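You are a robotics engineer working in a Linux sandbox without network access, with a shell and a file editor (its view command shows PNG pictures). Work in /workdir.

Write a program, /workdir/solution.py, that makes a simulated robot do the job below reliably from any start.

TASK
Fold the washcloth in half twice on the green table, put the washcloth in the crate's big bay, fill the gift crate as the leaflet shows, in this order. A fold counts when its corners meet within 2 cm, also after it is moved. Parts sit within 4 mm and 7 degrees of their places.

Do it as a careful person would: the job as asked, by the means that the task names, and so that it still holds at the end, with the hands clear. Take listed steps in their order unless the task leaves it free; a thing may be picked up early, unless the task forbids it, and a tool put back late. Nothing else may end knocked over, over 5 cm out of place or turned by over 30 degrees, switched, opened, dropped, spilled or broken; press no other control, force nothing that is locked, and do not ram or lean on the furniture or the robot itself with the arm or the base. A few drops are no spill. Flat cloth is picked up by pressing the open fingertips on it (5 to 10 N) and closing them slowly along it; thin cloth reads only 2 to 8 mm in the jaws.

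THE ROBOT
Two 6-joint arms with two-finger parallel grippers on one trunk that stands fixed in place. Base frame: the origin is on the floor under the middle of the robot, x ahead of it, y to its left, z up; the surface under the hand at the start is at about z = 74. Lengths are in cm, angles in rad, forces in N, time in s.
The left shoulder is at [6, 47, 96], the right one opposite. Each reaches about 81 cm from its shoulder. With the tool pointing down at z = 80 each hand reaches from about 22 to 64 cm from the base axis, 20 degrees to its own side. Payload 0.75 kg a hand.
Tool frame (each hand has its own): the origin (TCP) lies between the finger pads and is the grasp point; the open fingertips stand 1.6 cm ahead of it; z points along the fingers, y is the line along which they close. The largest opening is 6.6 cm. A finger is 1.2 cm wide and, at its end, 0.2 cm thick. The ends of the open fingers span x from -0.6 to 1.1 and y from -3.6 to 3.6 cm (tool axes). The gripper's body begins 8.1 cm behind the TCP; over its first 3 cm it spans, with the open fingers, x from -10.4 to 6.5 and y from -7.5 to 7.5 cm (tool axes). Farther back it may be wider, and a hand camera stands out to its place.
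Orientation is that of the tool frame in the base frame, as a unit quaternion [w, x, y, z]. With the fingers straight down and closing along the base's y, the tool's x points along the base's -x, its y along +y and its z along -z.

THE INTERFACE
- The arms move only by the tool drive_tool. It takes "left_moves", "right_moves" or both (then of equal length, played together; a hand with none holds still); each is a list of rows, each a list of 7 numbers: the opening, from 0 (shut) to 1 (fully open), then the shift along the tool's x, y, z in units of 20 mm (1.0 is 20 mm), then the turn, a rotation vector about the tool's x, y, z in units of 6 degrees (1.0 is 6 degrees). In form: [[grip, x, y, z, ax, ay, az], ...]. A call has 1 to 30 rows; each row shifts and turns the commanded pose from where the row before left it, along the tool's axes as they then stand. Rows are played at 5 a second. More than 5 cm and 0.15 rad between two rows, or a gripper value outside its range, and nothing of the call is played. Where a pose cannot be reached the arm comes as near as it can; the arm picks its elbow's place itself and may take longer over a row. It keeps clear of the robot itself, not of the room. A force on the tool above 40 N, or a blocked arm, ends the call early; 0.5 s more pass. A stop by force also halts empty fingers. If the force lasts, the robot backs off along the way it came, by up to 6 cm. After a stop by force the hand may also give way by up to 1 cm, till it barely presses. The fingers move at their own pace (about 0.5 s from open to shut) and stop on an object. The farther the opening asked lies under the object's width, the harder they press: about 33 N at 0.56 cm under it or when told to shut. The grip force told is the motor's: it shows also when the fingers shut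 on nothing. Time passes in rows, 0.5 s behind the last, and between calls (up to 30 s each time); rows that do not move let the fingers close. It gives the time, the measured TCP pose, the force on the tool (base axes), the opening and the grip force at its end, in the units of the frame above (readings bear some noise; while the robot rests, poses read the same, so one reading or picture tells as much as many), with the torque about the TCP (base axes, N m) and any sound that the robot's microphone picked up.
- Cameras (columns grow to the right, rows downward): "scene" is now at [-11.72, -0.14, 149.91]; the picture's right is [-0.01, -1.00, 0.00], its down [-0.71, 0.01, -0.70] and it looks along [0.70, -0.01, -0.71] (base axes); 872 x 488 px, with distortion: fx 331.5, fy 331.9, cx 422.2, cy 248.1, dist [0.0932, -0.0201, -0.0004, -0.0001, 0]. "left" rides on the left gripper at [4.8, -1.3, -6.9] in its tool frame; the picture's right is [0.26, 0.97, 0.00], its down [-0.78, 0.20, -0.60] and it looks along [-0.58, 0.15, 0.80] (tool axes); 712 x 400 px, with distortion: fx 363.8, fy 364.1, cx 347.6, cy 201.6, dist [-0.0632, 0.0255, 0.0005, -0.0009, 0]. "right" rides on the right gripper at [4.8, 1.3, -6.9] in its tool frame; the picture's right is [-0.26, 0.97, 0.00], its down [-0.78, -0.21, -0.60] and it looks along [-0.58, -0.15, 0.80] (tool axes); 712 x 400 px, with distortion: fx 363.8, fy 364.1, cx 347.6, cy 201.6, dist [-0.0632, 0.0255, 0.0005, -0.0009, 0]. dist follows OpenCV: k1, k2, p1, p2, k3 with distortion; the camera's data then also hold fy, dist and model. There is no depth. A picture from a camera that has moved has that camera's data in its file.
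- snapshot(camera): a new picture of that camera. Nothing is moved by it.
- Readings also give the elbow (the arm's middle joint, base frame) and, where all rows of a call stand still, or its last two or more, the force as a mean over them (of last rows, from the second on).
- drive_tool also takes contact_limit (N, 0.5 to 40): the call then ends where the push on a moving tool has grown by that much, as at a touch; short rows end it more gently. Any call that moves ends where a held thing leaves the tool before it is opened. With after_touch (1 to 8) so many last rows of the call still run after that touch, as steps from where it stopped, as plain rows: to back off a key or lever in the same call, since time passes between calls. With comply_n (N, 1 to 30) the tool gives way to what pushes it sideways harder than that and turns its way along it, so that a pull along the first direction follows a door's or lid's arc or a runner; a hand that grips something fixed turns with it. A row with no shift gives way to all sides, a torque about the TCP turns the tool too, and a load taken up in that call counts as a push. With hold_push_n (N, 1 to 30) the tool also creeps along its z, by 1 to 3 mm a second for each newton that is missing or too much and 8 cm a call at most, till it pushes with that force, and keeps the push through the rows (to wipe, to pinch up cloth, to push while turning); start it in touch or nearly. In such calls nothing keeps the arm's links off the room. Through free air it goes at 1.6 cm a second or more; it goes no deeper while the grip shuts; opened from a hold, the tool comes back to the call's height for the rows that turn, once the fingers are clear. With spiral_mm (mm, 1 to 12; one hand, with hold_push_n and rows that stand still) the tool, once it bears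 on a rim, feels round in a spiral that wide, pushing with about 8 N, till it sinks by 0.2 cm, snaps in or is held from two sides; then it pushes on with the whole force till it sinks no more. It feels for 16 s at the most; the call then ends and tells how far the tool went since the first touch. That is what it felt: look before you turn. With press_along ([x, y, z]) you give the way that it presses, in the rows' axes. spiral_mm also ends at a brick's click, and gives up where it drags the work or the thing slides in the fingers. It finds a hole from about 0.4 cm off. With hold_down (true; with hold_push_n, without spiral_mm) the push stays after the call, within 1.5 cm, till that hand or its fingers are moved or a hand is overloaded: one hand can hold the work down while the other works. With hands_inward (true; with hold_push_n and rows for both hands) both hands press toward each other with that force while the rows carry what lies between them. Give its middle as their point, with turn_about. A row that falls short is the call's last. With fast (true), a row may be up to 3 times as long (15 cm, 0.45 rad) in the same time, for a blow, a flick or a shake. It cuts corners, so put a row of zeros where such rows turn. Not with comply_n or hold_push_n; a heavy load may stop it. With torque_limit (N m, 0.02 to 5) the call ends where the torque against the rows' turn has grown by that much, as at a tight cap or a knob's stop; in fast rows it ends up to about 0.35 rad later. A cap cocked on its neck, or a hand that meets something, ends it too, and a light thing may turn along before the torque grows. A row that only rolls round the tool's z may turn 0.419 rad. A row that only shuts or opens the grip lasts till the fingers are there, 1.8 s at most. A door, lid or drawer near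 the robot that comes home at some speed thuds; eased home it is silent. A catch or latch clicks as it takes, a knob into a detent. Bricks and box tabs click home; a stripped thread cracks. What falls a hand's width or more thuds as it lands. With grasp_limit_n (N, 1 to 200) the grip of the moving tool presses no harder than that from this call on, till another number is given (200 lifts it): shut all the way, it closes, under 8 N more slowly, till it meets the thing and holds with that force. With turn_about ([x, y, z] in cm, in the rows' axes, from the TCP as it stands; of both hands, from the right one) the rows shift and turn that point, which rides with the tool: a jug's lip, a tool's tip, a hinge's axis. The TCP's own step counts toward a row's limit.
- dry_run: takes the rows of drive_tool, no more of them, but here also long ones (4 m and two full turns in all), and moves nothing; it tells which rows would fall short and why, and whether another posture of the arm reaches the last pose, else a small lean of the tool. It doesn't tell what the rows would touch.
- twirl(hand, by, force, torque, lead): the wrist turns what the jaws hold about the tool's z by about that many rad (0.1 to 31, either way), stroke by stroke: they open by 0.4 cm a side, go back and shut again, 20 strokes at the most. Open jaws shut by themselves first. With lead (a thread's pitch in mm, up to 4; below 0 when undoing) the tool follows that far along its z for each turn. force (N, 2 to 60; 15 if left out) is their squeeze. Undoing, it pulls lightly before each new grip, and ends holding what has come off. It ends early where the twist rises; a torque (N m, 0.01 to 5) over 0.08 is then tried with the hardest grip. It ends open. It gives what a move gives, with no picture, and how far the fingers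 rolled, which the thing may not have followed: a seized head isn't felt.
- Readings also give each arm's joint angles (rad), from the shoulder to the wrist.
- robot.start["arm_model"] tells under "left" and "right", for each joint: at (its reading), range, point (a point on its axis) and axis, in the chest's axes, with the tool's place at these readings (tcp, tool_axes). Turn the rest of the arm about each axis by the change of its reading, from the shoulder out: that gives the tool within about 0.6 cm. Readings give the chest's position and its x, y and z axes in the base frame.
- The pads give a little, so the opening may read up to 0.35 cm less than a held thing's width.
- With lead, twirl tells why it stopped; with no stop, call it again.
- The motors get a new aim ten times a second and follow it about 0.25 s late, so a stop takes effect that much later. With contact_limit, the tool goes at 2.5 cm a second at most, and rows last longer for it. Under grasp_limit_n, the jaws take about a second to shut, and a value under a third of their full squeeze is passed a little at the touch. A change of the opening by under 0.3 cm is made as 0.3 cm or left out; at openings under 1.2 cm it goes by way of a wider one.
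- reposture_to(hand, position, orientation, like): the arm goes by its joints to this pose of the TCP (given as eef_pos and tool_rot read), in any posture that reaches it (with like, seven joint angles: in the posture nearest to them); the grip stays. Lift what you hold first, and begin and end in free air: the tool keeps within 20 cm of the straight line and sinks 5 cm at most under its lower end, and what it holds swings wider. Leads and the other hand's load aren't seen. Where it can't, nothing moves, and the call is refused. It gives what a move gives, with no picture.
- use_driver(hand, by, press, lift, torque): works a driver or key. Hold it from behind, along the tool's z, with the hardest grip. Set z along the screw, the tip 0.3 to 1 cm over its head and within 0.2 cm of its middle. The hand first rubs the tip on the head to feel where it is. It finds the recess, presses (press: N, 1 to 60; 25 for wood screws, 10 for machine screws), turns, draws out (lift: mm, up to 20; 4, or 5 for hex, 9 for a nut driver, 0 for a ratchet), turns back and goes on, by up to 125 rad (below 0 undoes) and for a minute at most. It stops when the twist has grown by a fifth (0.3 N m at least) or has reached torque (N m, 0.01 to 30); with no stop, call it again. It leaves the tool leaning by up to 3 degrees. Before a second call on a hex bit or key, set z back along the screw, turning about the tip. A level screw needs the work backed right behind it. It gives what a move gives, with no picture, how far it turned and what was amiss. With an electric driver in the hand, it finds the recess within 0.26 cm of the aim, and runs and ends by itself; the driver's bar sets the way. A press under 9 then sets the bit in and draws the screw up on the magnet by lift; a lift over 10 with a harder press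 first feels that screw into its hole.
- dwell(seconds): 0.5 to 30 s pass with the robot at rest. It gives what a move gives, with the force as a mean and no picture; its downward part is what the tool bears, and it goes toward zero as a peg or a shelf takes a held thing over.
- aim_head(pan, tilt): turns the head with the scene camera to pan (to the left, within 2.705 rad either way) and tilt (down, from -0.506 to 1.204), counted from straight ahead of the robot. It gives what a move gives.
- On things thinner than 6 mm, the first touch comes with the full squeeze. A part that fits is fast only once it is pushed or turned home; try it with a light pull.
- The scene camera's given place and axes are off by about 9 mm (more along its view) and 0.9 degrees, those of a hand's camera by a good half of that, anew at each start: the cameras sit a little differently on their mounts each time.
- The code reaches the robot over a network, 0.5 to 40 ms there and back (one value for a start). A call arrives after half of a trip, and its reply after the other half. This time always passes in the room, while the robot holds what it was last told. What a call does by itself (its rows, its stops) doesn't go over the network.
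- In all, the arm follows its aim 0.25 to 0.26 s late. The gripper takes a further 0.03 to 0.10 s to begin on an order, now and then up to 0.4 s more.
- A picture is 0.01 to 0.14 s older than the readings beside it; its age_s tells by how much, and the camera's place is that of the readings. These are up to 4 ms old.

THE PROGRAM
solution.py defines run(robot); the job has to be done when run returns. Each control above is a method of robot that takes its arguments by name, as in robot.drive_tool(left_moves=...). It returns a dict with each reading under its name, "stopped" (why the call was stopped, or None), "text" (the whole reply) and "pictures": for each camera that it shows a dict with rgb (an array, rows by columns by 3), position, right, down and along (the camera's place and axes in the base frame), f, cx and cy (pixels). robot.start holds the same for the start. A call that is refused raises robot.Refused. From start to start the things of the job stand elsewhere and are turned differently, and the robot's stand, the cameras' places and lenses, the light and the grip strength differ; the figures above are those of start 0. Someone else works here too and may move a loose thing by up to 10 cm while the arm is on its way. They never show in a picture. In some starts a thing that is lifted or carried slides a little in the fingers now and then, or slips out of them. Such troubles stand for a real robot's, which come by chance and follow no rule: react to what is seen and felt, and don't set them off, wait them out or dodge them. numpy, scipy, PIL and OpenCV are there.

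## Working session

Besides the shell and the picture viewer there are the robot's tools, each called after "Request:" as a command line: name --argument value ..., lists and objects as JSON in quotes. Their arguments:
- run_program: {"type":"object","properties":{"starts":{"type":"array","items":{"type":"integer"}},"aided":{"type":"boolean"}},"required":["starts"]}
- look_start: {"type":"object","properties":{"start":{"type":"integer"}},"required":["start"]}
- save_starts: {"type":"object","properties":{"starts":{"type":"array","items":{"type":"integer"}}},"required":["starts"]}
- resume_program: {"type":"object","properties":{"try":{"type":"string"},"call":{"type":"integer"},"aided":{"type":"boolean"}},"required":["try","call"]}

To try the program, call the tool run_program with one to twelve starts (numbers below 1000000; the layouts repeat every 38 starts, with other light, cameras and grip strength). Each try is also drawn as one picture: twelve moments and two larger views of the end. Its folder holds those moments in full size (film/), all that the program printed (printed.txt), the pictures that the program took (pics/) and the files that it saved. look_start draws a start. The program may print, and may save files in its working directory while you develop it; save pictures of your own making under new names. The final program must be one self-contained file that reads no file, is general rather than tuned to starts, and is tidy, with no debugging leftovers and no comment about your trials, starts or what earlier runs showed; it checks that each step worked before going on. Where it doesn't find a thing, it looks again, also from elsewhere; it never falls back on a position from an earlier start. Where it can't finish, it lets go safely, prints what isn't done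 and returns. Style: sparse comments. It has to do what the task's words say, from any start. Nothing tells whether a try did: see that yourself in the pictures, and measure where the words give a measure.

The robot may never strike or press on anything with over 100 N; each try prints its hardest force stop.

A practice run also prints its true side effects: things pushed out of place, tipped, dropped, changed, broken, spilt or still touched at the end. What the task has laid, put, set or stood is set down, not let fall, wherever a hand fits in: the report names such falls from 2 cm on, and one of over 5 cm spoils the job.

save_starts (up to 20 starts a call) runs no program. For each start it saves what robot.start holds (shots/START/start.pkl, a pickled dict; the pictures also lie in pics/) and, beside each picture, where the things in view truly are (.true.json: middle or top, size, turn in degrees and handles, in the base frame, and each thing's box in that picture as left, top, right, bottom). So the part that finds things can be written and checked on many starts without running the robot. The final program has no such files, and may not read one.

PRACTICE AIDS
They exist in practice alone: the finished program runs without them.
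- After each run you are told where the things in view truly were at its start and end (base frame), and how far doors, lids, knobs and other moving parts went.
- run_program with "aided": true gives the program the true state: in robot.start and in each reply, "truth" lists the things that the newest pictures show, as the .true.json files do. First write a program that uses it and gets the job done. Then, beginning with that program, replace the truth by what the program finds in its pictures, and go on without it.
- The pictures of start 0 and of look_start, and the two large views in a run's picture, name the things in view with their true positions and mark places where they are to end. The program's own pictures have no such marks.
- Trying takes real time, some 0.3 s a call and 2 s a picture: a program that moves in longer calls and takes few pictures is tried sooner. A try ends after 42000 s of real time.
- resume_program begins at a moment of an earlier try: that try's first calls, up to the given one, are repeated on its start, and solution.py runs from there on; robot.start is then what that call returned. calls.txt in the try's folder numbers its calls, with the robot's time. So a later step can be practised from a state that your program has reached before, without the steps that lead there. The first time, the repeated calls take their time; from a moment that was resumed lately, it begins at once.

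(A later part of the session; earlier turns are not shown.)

View /workdir/runs/117_start695377/film.png

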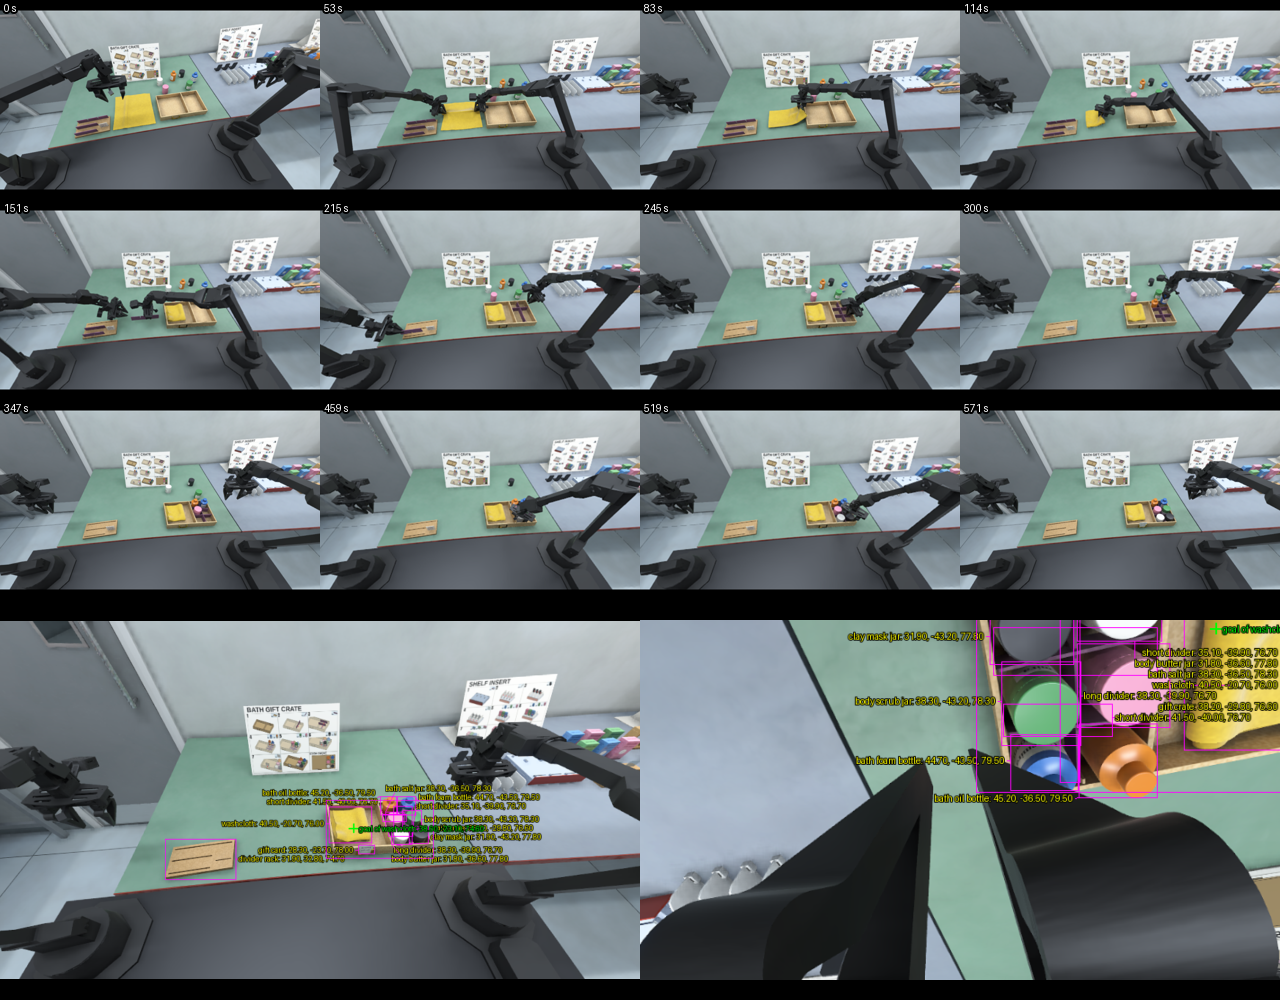

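```bash
cd /workdir && ls && cat chk.py && cat m46.py && cat src/h_jars.py
```

```text
__pycache__
build.sh
build0.sh
chk.py
cl.py
cl2.py
dev.py
ed.py
full.py
hp.py
kin.py
kit.py
lab2.py
lab3.py
lab4.py
lg.sh
lib0.py
lint.py
m1.py
m10.py
m11.py
m12.py
m13.py
m14.py
m15.py
m16.py
m17.py
m18.py
m19.py
m2.py
m20.py
m21.py
m22.py
m23.py
m24.py
m25.py
m26.py
m27.py
m28.py
m29.py
m3.py
m30.py
m31.py
m32.py
m33.py
m34.py
m35.py
m36.py
m37.py
m38.py
m39.py
m4.py
m40.py
m41.py
m42.py
m43.py
m44.py
m44.tmpl
m45.py
m46.py
m47.py
m48.py
m49.py
m5.py
m50.py
m6.py
m7.py
m8.py
m9.py
m_cal.py
m_fr.py
mk.sh
mk3.sh
mk44.sh
off.py
pics
pics.py
pinchlab.py
rect.py
res.sh
runs
sheet.py
shots
solution.py
spy.py
src
start0
t1.py
t10.py
t11.py
t12.py
t13.py
t14.py
t15.py
t16.py
t17.py
t18.py
t19.py
t2.py
t20.py
t21.py
t22.py
t23.py
t24.py
t25.py
t26.py
t27.py
t28.py
t29.py
t3.py
t30.py
t31.py
t32.py
t33.py
t34.py
t35.py
t36.py
t37.py
t38.py
t39.py
t4.py
t40.py
t41.py
t42.py
t43.py
t44.py
t45.py
t46.py
t47.py
t48.py
t49.py
t5.py
t50.py
t51.py
t52.py
t53.py
t54.py
t55.py
t56.py
t57.py
t58.py
t59.py
t6.py
t60.py
t61.py
t62.py
t63.py
t64.py
t65.py
t66.py
t67.py
t68.py
t69.py
t7.py
t70.py
t71.py
t72.py
t73.py
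t74.py
t8.py
t9.py
tmp
truth.py
import numpy as np
from src.a_base import *
# start: corners, bay (x,y,yaw), long, short, short, card (x,y,yaw), six jars
D={
717696:([[47.2,-13.8],[46.8,-15.5],[46.7,-14.2],[47.0,-14.4]],(38.3,-23.3,-90),[(38.2,-40.1,180),(41.4,-40.1,-90),(35.0,-40.2,-90),(28.0,-24.0,-90)],[(44.8,-36.8),(44.9,-43.2),(38.4,-36.7),(38.2,-43.3),(31.7,-36.9),(31.6,-43.3)]),
868645:([[46.8,-23.9],[46.4,-25.2],[47.5,-24.5],[47.9,-23.8]],(38.6,-33.2,-91),[(38.3,-49.9,179),(41.5,-50.0,-91),(35.1,-49.9,-91),(28.2,-33.7,-90)],[(44.9,-46.9),(44.7,-53.2),(38.5,-46.9),(38.6,-53.3),(31.9,-46.6),(31.9,-53.2)]),
281542:([[46.6,-15.1],[46.3,-16.4],[47.2,-15.6],[47.3,-15.8]],(38.4,-24.6,-90),[(38.3,-41.4,180),(41.6,-41.4,-90),(35.1,-41.4,-90),(28.0,-25.4,-90)],[(44.7,-38.0),(44.9,-44.4),(38.3,-38.0),(38.5,-44.8),(32.0,-38.2),(32.0,-44.8)]),
366825:([[48.0,-15.2],[47.6,-16.7],[47.8,-15.7],[48.0,-15.8]],(38.6,-24.6,-91),[(38.5,-41.4,179),(41.7,-41.4,-90),(35.3,-41.3,-91),(28.3,-25.2,-90)],[(44.9,-38.0),(44.6,-44.7),(38.5,-38.1),(38.3,-44.8),(32.0,-38.0),(31.8,-44.6)]),
83642:([[46.4,-23.8],[47.4,-25.3],[47.1,-24.0],[47.2,-24.2]],(38.3,-33.3,-90),[(38.2,-50.1,180),(41.4,-50.1,-90),(35.0,-50.1,-90),(27.9,-34.0,-90)],[(44.6,-46.9),(44.8,-53.2),(38.5,-46.7),(38.2,-53.4),(32.0,-46.8),(31.8,-53.4)]),
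961644:([[52.1,-18.8],[52.0,-20.1],[51.9,-19.0],[52.4,-19.4]],(43.3,-28.3,-90),[(43.2,-45.1,180),(46.5,-45.1,-90),(40.1,-45.1,-91),(33.0,-28.9,-90)],[(49.7,-42.0),(49.8,-48.3),(43.2,-41.8),(43.1,-48.2),(36.6,-41.7),(36.8,-48.2)]),
969800:([[47.1,-23.8],[47.0,-25.5],[47.1,-24.2],[47.4,-24.6]],(38.3,-33.3,-90),[(38.3,-50.1,180),(41.5,-50.1,-90),(35.1,-50.1,-91),(28.0,-34.0,-90)],[(44.9,-47.1),(44.8,-53.2),(38.5,-47.0),(38.3,-53.4),(31.9,-46.8),(31.8,-53.5)]),
695377:([[46.7,-13.8],[47.0,-15.1],[47.0,-13.8],[47.6,-13.8]],(38.6,-23.1,-91),[(38.3,-39.9,179),(41.5,-40.0,-97),(35.1,-39.9,-91),(28.3,-23.7,-91)],[(45.2,-36.5),(44.7,-43.5),(38.3,-36.5),(38.3,-43.2),(31.8,-36.6),(31.9,-43.2)]),
564362:([[47.4,-13.7],[47.6,-15.0],[47.6,-14.0],[47.8,-14.3]],(38.6,-23.2,-91),[(38.5,-39.9,179),(41.7,-40.0,-91),(35.2,-39.9,-91),(28.3,-23.8,-90)],[(44.9,-36.8),(44.6,-43.4),(38.5,-36.7),(38.5,-43.1),(32.0,-36.5),(31.8,-43.2)]),
567290:([[46.6,-23.9],[46.8,-24.6],[47.0,-23.7],[47.5,-23.7]],(38.4,-33.3,-90),[(38.6,-50.1,180),(41.8,-50.1,-91),(35.4,-50.1,-90),(28.1,-34.1,-90)],[(45.1,-47.0),(45.2,-53.5),(38.8,-46.7),(38.6,-53.5),(32.1,-46.9),(32.2,-53.4)]),
}
def report(D):
    for s,(C,bay,plates,jars) in D.items():
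        C=np.array(C); gap=np.linalg.norm(C[:,None]-C,axis=2).max()
        T=pose((*bay[:2],0),rz(bay[2]+90))@pose((0,-6.7,0)); loc=lambda p:apply(inv(T),(*p[:2],0))[:2]
        P=[np.linalg.norm(loc(p)-g) for p,g in zip(plates,((0,-10.1),(3.25,-10.1),(-3.25,-10.1),(-10.35,6.03)))]
        A=[abs((p[2]-bay[2]+45)%90-45) for p in plates]
        J=[np.linalg.norm(loc(p)-(x,y)) for p,(x,y) in zip(jars,product((6.5,0,-6.5),(-6.84,-13.36)))]
        print(s,'gap %.2f plates %.2f deg %d jars'%(gap,max(P),max(A)),np.round(J,2))
if __name__=='__main__': report(D)
def cloth(robot):
    t=robot.snapshot(camera='scene')['truth']; t=t['things'] if isinstance(t,dict) else t
    return [np.array(x['own_corners']) for x in t if x['name']=='washcloth'][0]
def run(robot):
    np.set_printoptions(precision=2,suppress=True)
    job=Job(robot); C=cloth(robot); print(C)
    tips=np.array([apply(a.tool(),1.6*Z) for a in job.arms]); print('tips',tips,[a.width for a in job.arms])
    O=job.outline(0.3,bare=True); d=unit(C[2]+C[3]-C[0]-C[1]); T=pose((*C.mean(0)[:2],TABLE),rexp(Z*np.arctan2(d[1],d[0])))
    print('true',apply(inv(T),C),apply(inv(T),tips)); Q=apply(inv(T),O)
    print('off',off_middle(Q,apply(inv(T),tips)))
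    for y in np.arange(-13.,14,2):
        x=Q[np.abs(Q[:,1]-y)<.5,0]; print(y,np.round(np.median(x[x<-4]),2) if (x<-4).any() else None,np.round(np.median(x[x>4]),2) if (x>4).any() else None)
from src.g_plates import *


# The jars and bottles

CELLS = {paint: vec(x, y, 0.6) for paint, (x, y) in zip(JARS, product((6.5, 0, -6.5), (-6.84, -13.36)))}
STANDING = (0.6, 0.6, 0.03, 1e-3, 1e-3, 1e-3)
GRASPED = (0.25, 0.1, 0.3, 0.006, 0.012, 1e-3)
SLIPPED = (0.6, 0.1, 0.8, 0.006, 0.1, 1e-3)
AJAR = 6.0


def jar_grasps(paint):
    """Poses of the hand in a jar's frame, from upright to leaning; the last hold by the fingertips, to reach far."""
    top = JARS[paint].tubes[0][2]
    return [pose(Z * (top - drop), facing(0, lean)) @ pose((-0.2, 0, -depth)) for leans, drop, depth in
            ((range(0, 43, 6), 1.3 if top > 7 else 1.0, 0.5), (range(45, 64, 3), 1.0, 0.8)) for lean in leans]


def jar_way(T):
    return T, T @ pose(-2 * Z), T @ pose(-7 * Z), shifted(T, 2 * Z), shifted(T, 5.5 * Z)


class Packing(Retrieving):
    def roomiest(self, frames, grasp, width, without, spare):
        """Of a jar's frames, each with a cost, the one that leaves the hand most room; and that room."""
        arm, best = self.right, (-9.0, -9.0, None)
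        for cost, frame in sorted(frames, key=lambda entry: entry[0]):
            poses = jar_way(frame @ grasp)
            if 1.5 - cost > best[0] and all(arm.reaches(T, spare) for T in poses):
                room = min(1.5, *(self.room(arm, arm.joints(T), width, without, False) for T in poses))
                if room - cost > best[0]:
                    best = room - cost, room, frame
        return best[1:]

    def at_spot(self, spot, grasp, without, spare):
        frames = [(0.004 * abs(turn), pose(spot, rz(bearing(self.right, spot) + turn))) for turn in range(-90, 91, 15)]
        return self.roomiest(frames, grasp, OPEN, without, spare)

    def at_cell(self, paint, grasp):
        """The fingers have room toward a cell's corners."""
        frames = [(0.002 * abs(turn), self.world.place("crate") @ pose(CELLS[paint], rz(turn)))
                  for turn in (45, -45, 135, -135)]
        return self.roomiest(frames, grasp, AJAR, (paint,), 0.1)

    def takes(self, paint, spot, without=()):
        for grasp in jar_grasps(paint):
            room, frame = self.at_spot(spot, grasp, (paint, *without), 0.03 if grasp[2, 2] < -0.72 else -0.05)
            if room > 0.6:
                yield grasp, frame

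    def into_cell(self, paint, spot):
        for grasp, frame in self.takes(paint, spot):
            room, goal = self.at_cell(paint, grasp)
            if room > 0.05:
                return paint, grasp, frame, goal
        return None

    def aside(self, paint, keep_clear=np.zeros((0, 3))):
        """A move to the nearest free spot from which the jar can go into its cell."""
        world, here = self.world, self.world.jars[paint]
        grasp, frame = next(self.takes(paint, here), (None, None))
        if grasp is None:
            return None
        spots = table_spots(world.front + 6, 68, world.right_end + 6, 5, 3)
        spots = spots[np.linalg.norm((spots - shoulder("right"))[:, :2], axis=1) < 62]
        for spot in spots[np.argsort(np.linalg.norm(spots - here, axis=1))]:
            if JARS[paint].distance(keep_clear - spot).min(initial=9) > 3 and world.clearance(
                    spot + Z * [[2], [6]], 2.6, (paint,), False) > 2.5:
                room, goal = self.at_spot(spot, grasp, (paint,), 0.1)
                if room > 1 and self.into_cell(paint, spot):
                    return paint, grasp, frame, goal
        return None

    def clearing(self, paint, others, keep_clear=np.zeros((0, 3))):
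        """A move of one of the jars that keep the hand from this one."""
        arm, jars = self.right, self.world.jars
        others = [other for other in others if other != paint]
        grasp, frame = next(self.takes(paint, jars[paint], others), (None, None))
        if grasp is None or not others:
            return None
        hand = np.vstack([arm.hull(arm.joints(T), OPEN)[0] for T in jar_way(frame @ grasp)])
        other = min(others, key=lambda other: JARS[other].distance(hand - jars[other]).min())
        keep_clear = np.vstack([keep_clear, hand])
        return self.aside(other, keep_clear) or self.clearing(other, others, keep_clear)

    def next_move(self, paint):
        jars = self.world.jars
        move = self.into_cell(paint, jars[paint]) or self.aside(paint) or self.clearing(paint, jars)
        if move is None:
            raise Trouble(f"the {paint} jar is out of reach")
        return move

    def holds_jar(self, paint):
        return abs(self.right.width - 2 * JARS[paint].tubes[0][0] + 0.15) < 0.45

    def let_jar_go(self, opening):
        arm = self.right
        away = arm.line(arm.target() @ pose(-3.5 * Z), arm.target() @ pose(-7 * Z), step=1.8)
        self.body.play({arm: [arm.aim] * 3 + away}, {arm: [opening] * 6 + [OPEN]})

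    def stands_at(self, frame, within):
        """Tells whether the hand's camera shows the jar where the hand is going for it."""
        world = self.world
        seen = world.observe(world.look(self.right), "held")
        return seen and np.linalg.norm((world.place("held") - frame)[:2, 3]) < within

    def grab_jar(self, paint, grasp, opening):
        """Closes the hand on the jar that stands before it. Tells whether it holds."""
        body, world, arm = self.body, self.world, self.right
        frame, arm.opening = world.place("held"), opening
        near = frame @ grasp @ pose(-3.3 * Z)
        body.go(arm, near, step=1.5)
        body.settle({arm: near}, 0.2, 2)
        if self.stands_at(frame, 0.6):
            T = world.place("held") @ grasp
            stopped = body.go(arm, T, step=0.8)
            body.note("at jar", stopped, untwist(inv(T) @ arm.tool()), arm.force)
            if not stopped and np.linalg.norm((T - arm.tool())[:3, 3]) < 0.9:
                body.settle({arm: T}, 0.3, 1)
                body.grip(arm, 0, 2)
            body.note("jar grip", untwist(inv(T) @ arm.tool()), arm.width)
        if not self.holds_jar(paint):
            self.let_jar_go(opening)
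            return False
        world.hold(arm, JARS[paint], clamped(inv(arm.tool()) @ world.place("held")), GRASPED)
        return True

    def stand_jar(self, paint, goal, opening):
        """Lowers the held jar to its goal and lets go. Tells whether it got there."""
        body, world, arm = self.body, self.world, self.right
        T = goal @ inv(world.in_hand())
        body.play({arm: arm.line(shifted(T, 0.5 * Z), step=0.5)}, contact_limit=18)
        body.note("low", untwist(inv(T) @ arm.tool()), arm.force)
        if arm.tool()[2, 3] > T[2, 3] + 2:
            return False
        body.settle({arm: shifted(T, 0.5 * Z)}, 0.12, 3)
        body.play({arm: arm.line(shifted(T, -0.15 * Z), step=0.25)}, contact_limit=18)
        body.note("down", untwist(inv(T) @ arm.tool()), arm.force, self.truth())
        world.hold(None, JARS[paint], goal, STANDING)
        self.let_jar_go(opening)
        return True

    def carry_jar(self, paint, goal, height):
        """Takes the held jar to a height over its goal and sees how it sits in the fingers."""
        world, arm = self.world, self.right
        if self.holds_jar(paint):
            self.travel({arm: shifted(goal @ inv(world.in_hand()), height * Z)})
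        if not self.holds_jar(paint):
            raise Slip(f"the {paint} jar has slipped")
        view = world.look(arm)
        world.observe(view, "held")
        return view

    def seat_jar(self, paint, seat):
        """Takes the held jar to its cell and stands it there. Tells whether it went in."""
        body, world, arm = self.body, self.world, self.right
        for _ in range(4):
            goal = world.place("crate") @ seat
            if not world.observe(self.carry_jar(paint, goal, 6.5), "crate", 0.45):
                world.track(world.look(), "crate")
            if np.linalg.norm((world.place("crate") @ seat - goal)[:3, 3]) > 1.5:
                continue
            above = world.place("crate") @ shifted(seat, 5.3 * Z) @ inv(world.in_hand())
            body.go(arm, above, step=0.6)
            body.settle({arm: above}, 0.15, 2)
            body.note("hover", self.truth())
            if self.holds_jar(paint) and self.stand_jar(paint, world.place("crate") @ seat, AJAR):
                return True
            if self.holds_jar(paint):
                body.go(arm, shifted(arm.target(), (above[2, 3] + 1 - arm.target()[2, 3]) * Z), step=0.8)
        return False

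    def put_back(self, paint, frame):
        """Stands the jar where it came from; a bottle that has slipped may hang by its cap."""
        body, world, arm = self.body, self.world, self.right
        if arm.width > 1:
            if not self.holds_jar(paint):
                world.hold(arm, JARS[paint], inv(arm.tool()) @ shifted(world.place("held"), -3.5 * Z), SLIPPED)
                world.observe(world.look(arm), "held")
                body.note("caught", self.truth())
            if np.linalg.norm((world.place("held") - frame)[:2, 3]) > 2:
                body.go(arm, shifted(arm.target(), 4 * Z), step=1.0)
                self.travel({arm: shifted(frame @ inv(world.in_hand()), 3 * Z)})
            if self.stand_jar(paint, frame, OPEN):
                return
            if arm.width > 1:
                raise Trouble(f"the {paint} jar cannot be set down")
        world.drop()
        body.grip(arm, OPEN)
        body.go(arm, shifted(arm.target(), 4 * Z), step=1.0)

    def centre_jar(self, paint, grasp, seat):
        """Looks at the jar in its cell and sets it again while it is off the middle."""
        world, arm = self.world, self.right
        for again in (True, True, False):
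            view = world.look(arm)
            world.observe(view, "crate", 0.45)
            if not world.observe(view, "held") and not world.observe(world.look(), "held"):
                return
            place = (inv(world.place("crate")) @ world.place("held"))[:3, 3]
            miss = np.linalg.norm((place - CELLS[paint])[:2])
            self.body.note("placed", place - CELLS[paint], self.truth())
            if miss < (0.27 if again else 0.4):
                world.packed[paint] = place
                return
            if again and self.grab_jar(paint, grasp, AJAR):
                self.stand_jar(paint, world.place("crate") @ seat, AJAR)

    def move_jar(self, paint, grasp, frame, goal):
        body, world, arm = self.body, self.world, self.right
        seat, arm.opening = inv(world.place("crate")) @ goal, OPEN
        self.travel({arm: frame @ grasp @ pose(-7 * Z)})
        del world.jars[paint]
        world.hold(None, JARS[paint], frame, STANDING)
        taken = self.stands_at(frame, 1.5) and self.grab_jar(paint, grasp, OPEN)
        spot = vec(*world.place("held")[:2, 3], TABLE)
        try:
            if taken:
                body.go(arm, shifted(arm.target(), 1.5 * Z), shifted(arm.target(), 5 * Z), step=1.0)
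                body.note("lifted", arm.width, self.truth())
                if seat[2, 3] < 0.3:
                    self.carry_jar(paint, goal, 3)
                    if self.stand_jar(paint, goal, OPEN):
                        world.jars[paint] = goal[:3, 3]
                        return
                elif self.seat_jar(paint, seat):
                    return self.centre_jar(paint, grasp, seat)
        except Slip:
            pass
        if taken:
            self.put_back(paint, pose(spot, frame[:3, :3]))
        world.jars[paint] = spot

    def in_cell(self, paint):
        """Looks for a jar in its cell, and centres it if it is there."""
        world, arm = self.world, self.right
        view, grasp = world.look(), jar_grasps(paint)[2]
        goal = self.at_cell(paint, grasp)[1]
        top = [Z * JARS[paint].tubes[0][2]]
        if goal is not None and view.shows(world.camera(view), apply(goal, top), paint)[0] > 0.5:
            self.travel({arm: goal @ grasp @ pose(-7 * Z)})
            world.hold(None, JARS[paint], goal, STANDING)
            self.centre_jar(paint, grasp, inv(world.place("crate")) @ goal)
            world.drop()
        return paint in world.packed

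    def pack_jar(self, paint):
        world = self.world
        for _ in range(10):
            if paint in self.survey():
                if self.in_cell(paint):
                    world.jars.pop(paint, None)
                    return
                if not any(world.find_jar(view, paint) for view in self.other_views()):
                    raise Trouble(f"the {paint} jar was not found standing")
            self.move_jar(*self.next_move(paint))
            world.drop()
            if paint in world.packed:
                return
        raise Trouble(f"the {paint} jar could not be put in its cell")
```

```bash
cd /workdir && ls runs | tail -12 && ls runs/117_start695377 && wc -l runs/117_start*/calls.txt && cut -c1-170 runs/117_start695377/calls.txt | sed -n 120,260p
```

```text
116_start399906
116_start893704
117_start281542
117_start366825
117_start564362
117_start567290
117_start695377
117_start717696
117_start83642
117_start868645
117_start961644
117_start969800
calls.txt
film
film.png
pics
printed.txt
solution.py
  368 runs/117_start281542/calls.txt
  386 runs/117_start366825/calls.txt
  351 runs/117_start564362/calls.txt
  376 runs/117_start567290/calls.txt
  423 runs/117_start695377/calls.txt
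  371 runs/117_start717696/calls.txt
  385 runs/117_start83642/calls.txt
  385 runs/117_start868645/calls.txt
  355 runs/117_start961644/calls.txt
  345 runs/117_start969800/calls.txt
 3745 total
120 166.3 s snapshot
121 170.1 s drive_tool
122 170.2 s snapshot
123 171.2 s drive_tool
124 172.5 s drive_tool
125 173.2 s drive_tool
126 174.7 s drive_tool
127 176.5 s drive_tool
128 180.1 s drive_tool
129 180.1 s snapshot
130 180.2 s snapshot
131 181.5 s drive_tool
132 182.8 s drive_tool
133 183.5 s drive_tool
134 184.8 s drive_tool
135 186.8 s drive_tool
136 191.0 s drive_tool
137 191.0 s snapshot
138 191.1 s snapshot
139 192.4 s drive_tool
140 193.1 s drive_tool
141 193.8 s drive_tool
142 194.5 s drive_tool
143 195.2 s drive_tool
144 199.6 s drive_tool
145 200.3 s drive_tool
146 201.0 s drive_tool
147 203.3 s drive_tool
148 203.3 s snapshot
149 203.4 s snapshot
150 206.2 s drive_tool
151 206.2 s snapshot
152 210.1 s drive_tool
153 210.1 s snapshot
154 211.1 s drive_tool
155 212.4 s drive_tool
156 213.8 s drive_tool
157 215.3 s drive_tool
158 220.0 s drive_tool
159 220.0 s snapshot
160 220.1 s snapshot
161 221.4 s drive_tool
162 222.8 s drive_tool
163 223.5 s drive_tool
164 224.2 s drive_tool
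165 225.5 s drive_tool
166 227.4 s drive_tool
167 231.8 s drive_tool
168 231.8 s snapshot
169 231.9 s snapshot
170 233.8 s drive_tool
171 234.6 s drive_tool
172 235.3 s drive_tool
173 236.0 s drive_tool
174 236.7 s drive_tool
175 241.0 s drive_tool
176 241.8 s drive_tool
177 242.7 s drive_tool
178 244.7 s drive_tool
179 244.7 s snapshot
180 244.8 s snapshot
181 247.4 s drive_tool
182 247.5 s snapshot
183 250.9 s drive_tool
184 250.9 s snapshot
185 254.5 s drive_tool
186 254.5 s snapshot
187 256.2 s drive_tool
188 256.9 s drive_tool
189 257.6 s drive_tool
190 257.6 s snapshot
191 259.7 s drive_tool
192 261.3 s drive_tool
193 263.0 s drive_tool
194 268.2 s drive_tool
195 268.2 s snapshot
196 270.6 s drive_tool
197 271.3 s drive_tool
198 273.8 s drive_tool
199 274.5 s drive_tool
200 275.3 s drive_tool
201 276.1 s drive_tool
202 277.6 s drive_tool
203 280.2 s drive_tool
204 280.2 s snapshot
205 284.0 s drive_tool
206 284.0 s snapshot
207 287.2 s drive_tool
208 287.2 s snapshot
209 289.0 s drive_tool
210 289.7 s drive_tool
211 289.7 s snapshot
212 291.8 s drive_tool
213 293.4 s drive_tool
214 295.1 s drive_tool
215 300.1 s drive_tool
216 300.1 s snapshot
217 302.4 s drive_tool
218 303.2 s drive_tool
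219 303.9 s drive_tool
220 306.8 s drive_tool
221 307.5 s drive_tool
222 308.2 s drive_tool
223 309.0 s drive_tool
224 310.1 s drive_tool
225 312.7 s drive_tool
226 312.7 s snapshot
227 316.1 s drive_tool
228 316.1 s snapshot
229 319.2 s drive_tool
230 319.2 s snapshot
231 320.4 s drive_tool
232 321.1 s drive_tool
233 321.9 s drive_tool
234 321.9 s snapshot
235 323.6 s drive_tool
236 324.4 s drive_tool
237 325.5 s drive_tool
238 327.2 s drive_tool
239 331.7 s drive_tool
240 331.7 s snapshot
241 334.1 s drive_tool
242 334.8 s drive_tool
243 335.6 s drive_tool
244 338.4 s drive_tool
245 339.1 s drive_tool
246 339.9 s drive_tool
247 340.6 s drive_tool
248 341.9 s drive_tool
249 344.4 s drive_tool
250 344.4 s snapshot
251 347.1 s drive_tool
252 347.1 s snapshot
253 349.6 s drive_tool
254 349.6 s snapshot
255 350.9 s drive_tool
256 351.6 s drive_tool
257 352.3 s drive_tool
258 352.4 s snapshot
259 354.2 s drive_tool
260 354.9 s drive_tool
```

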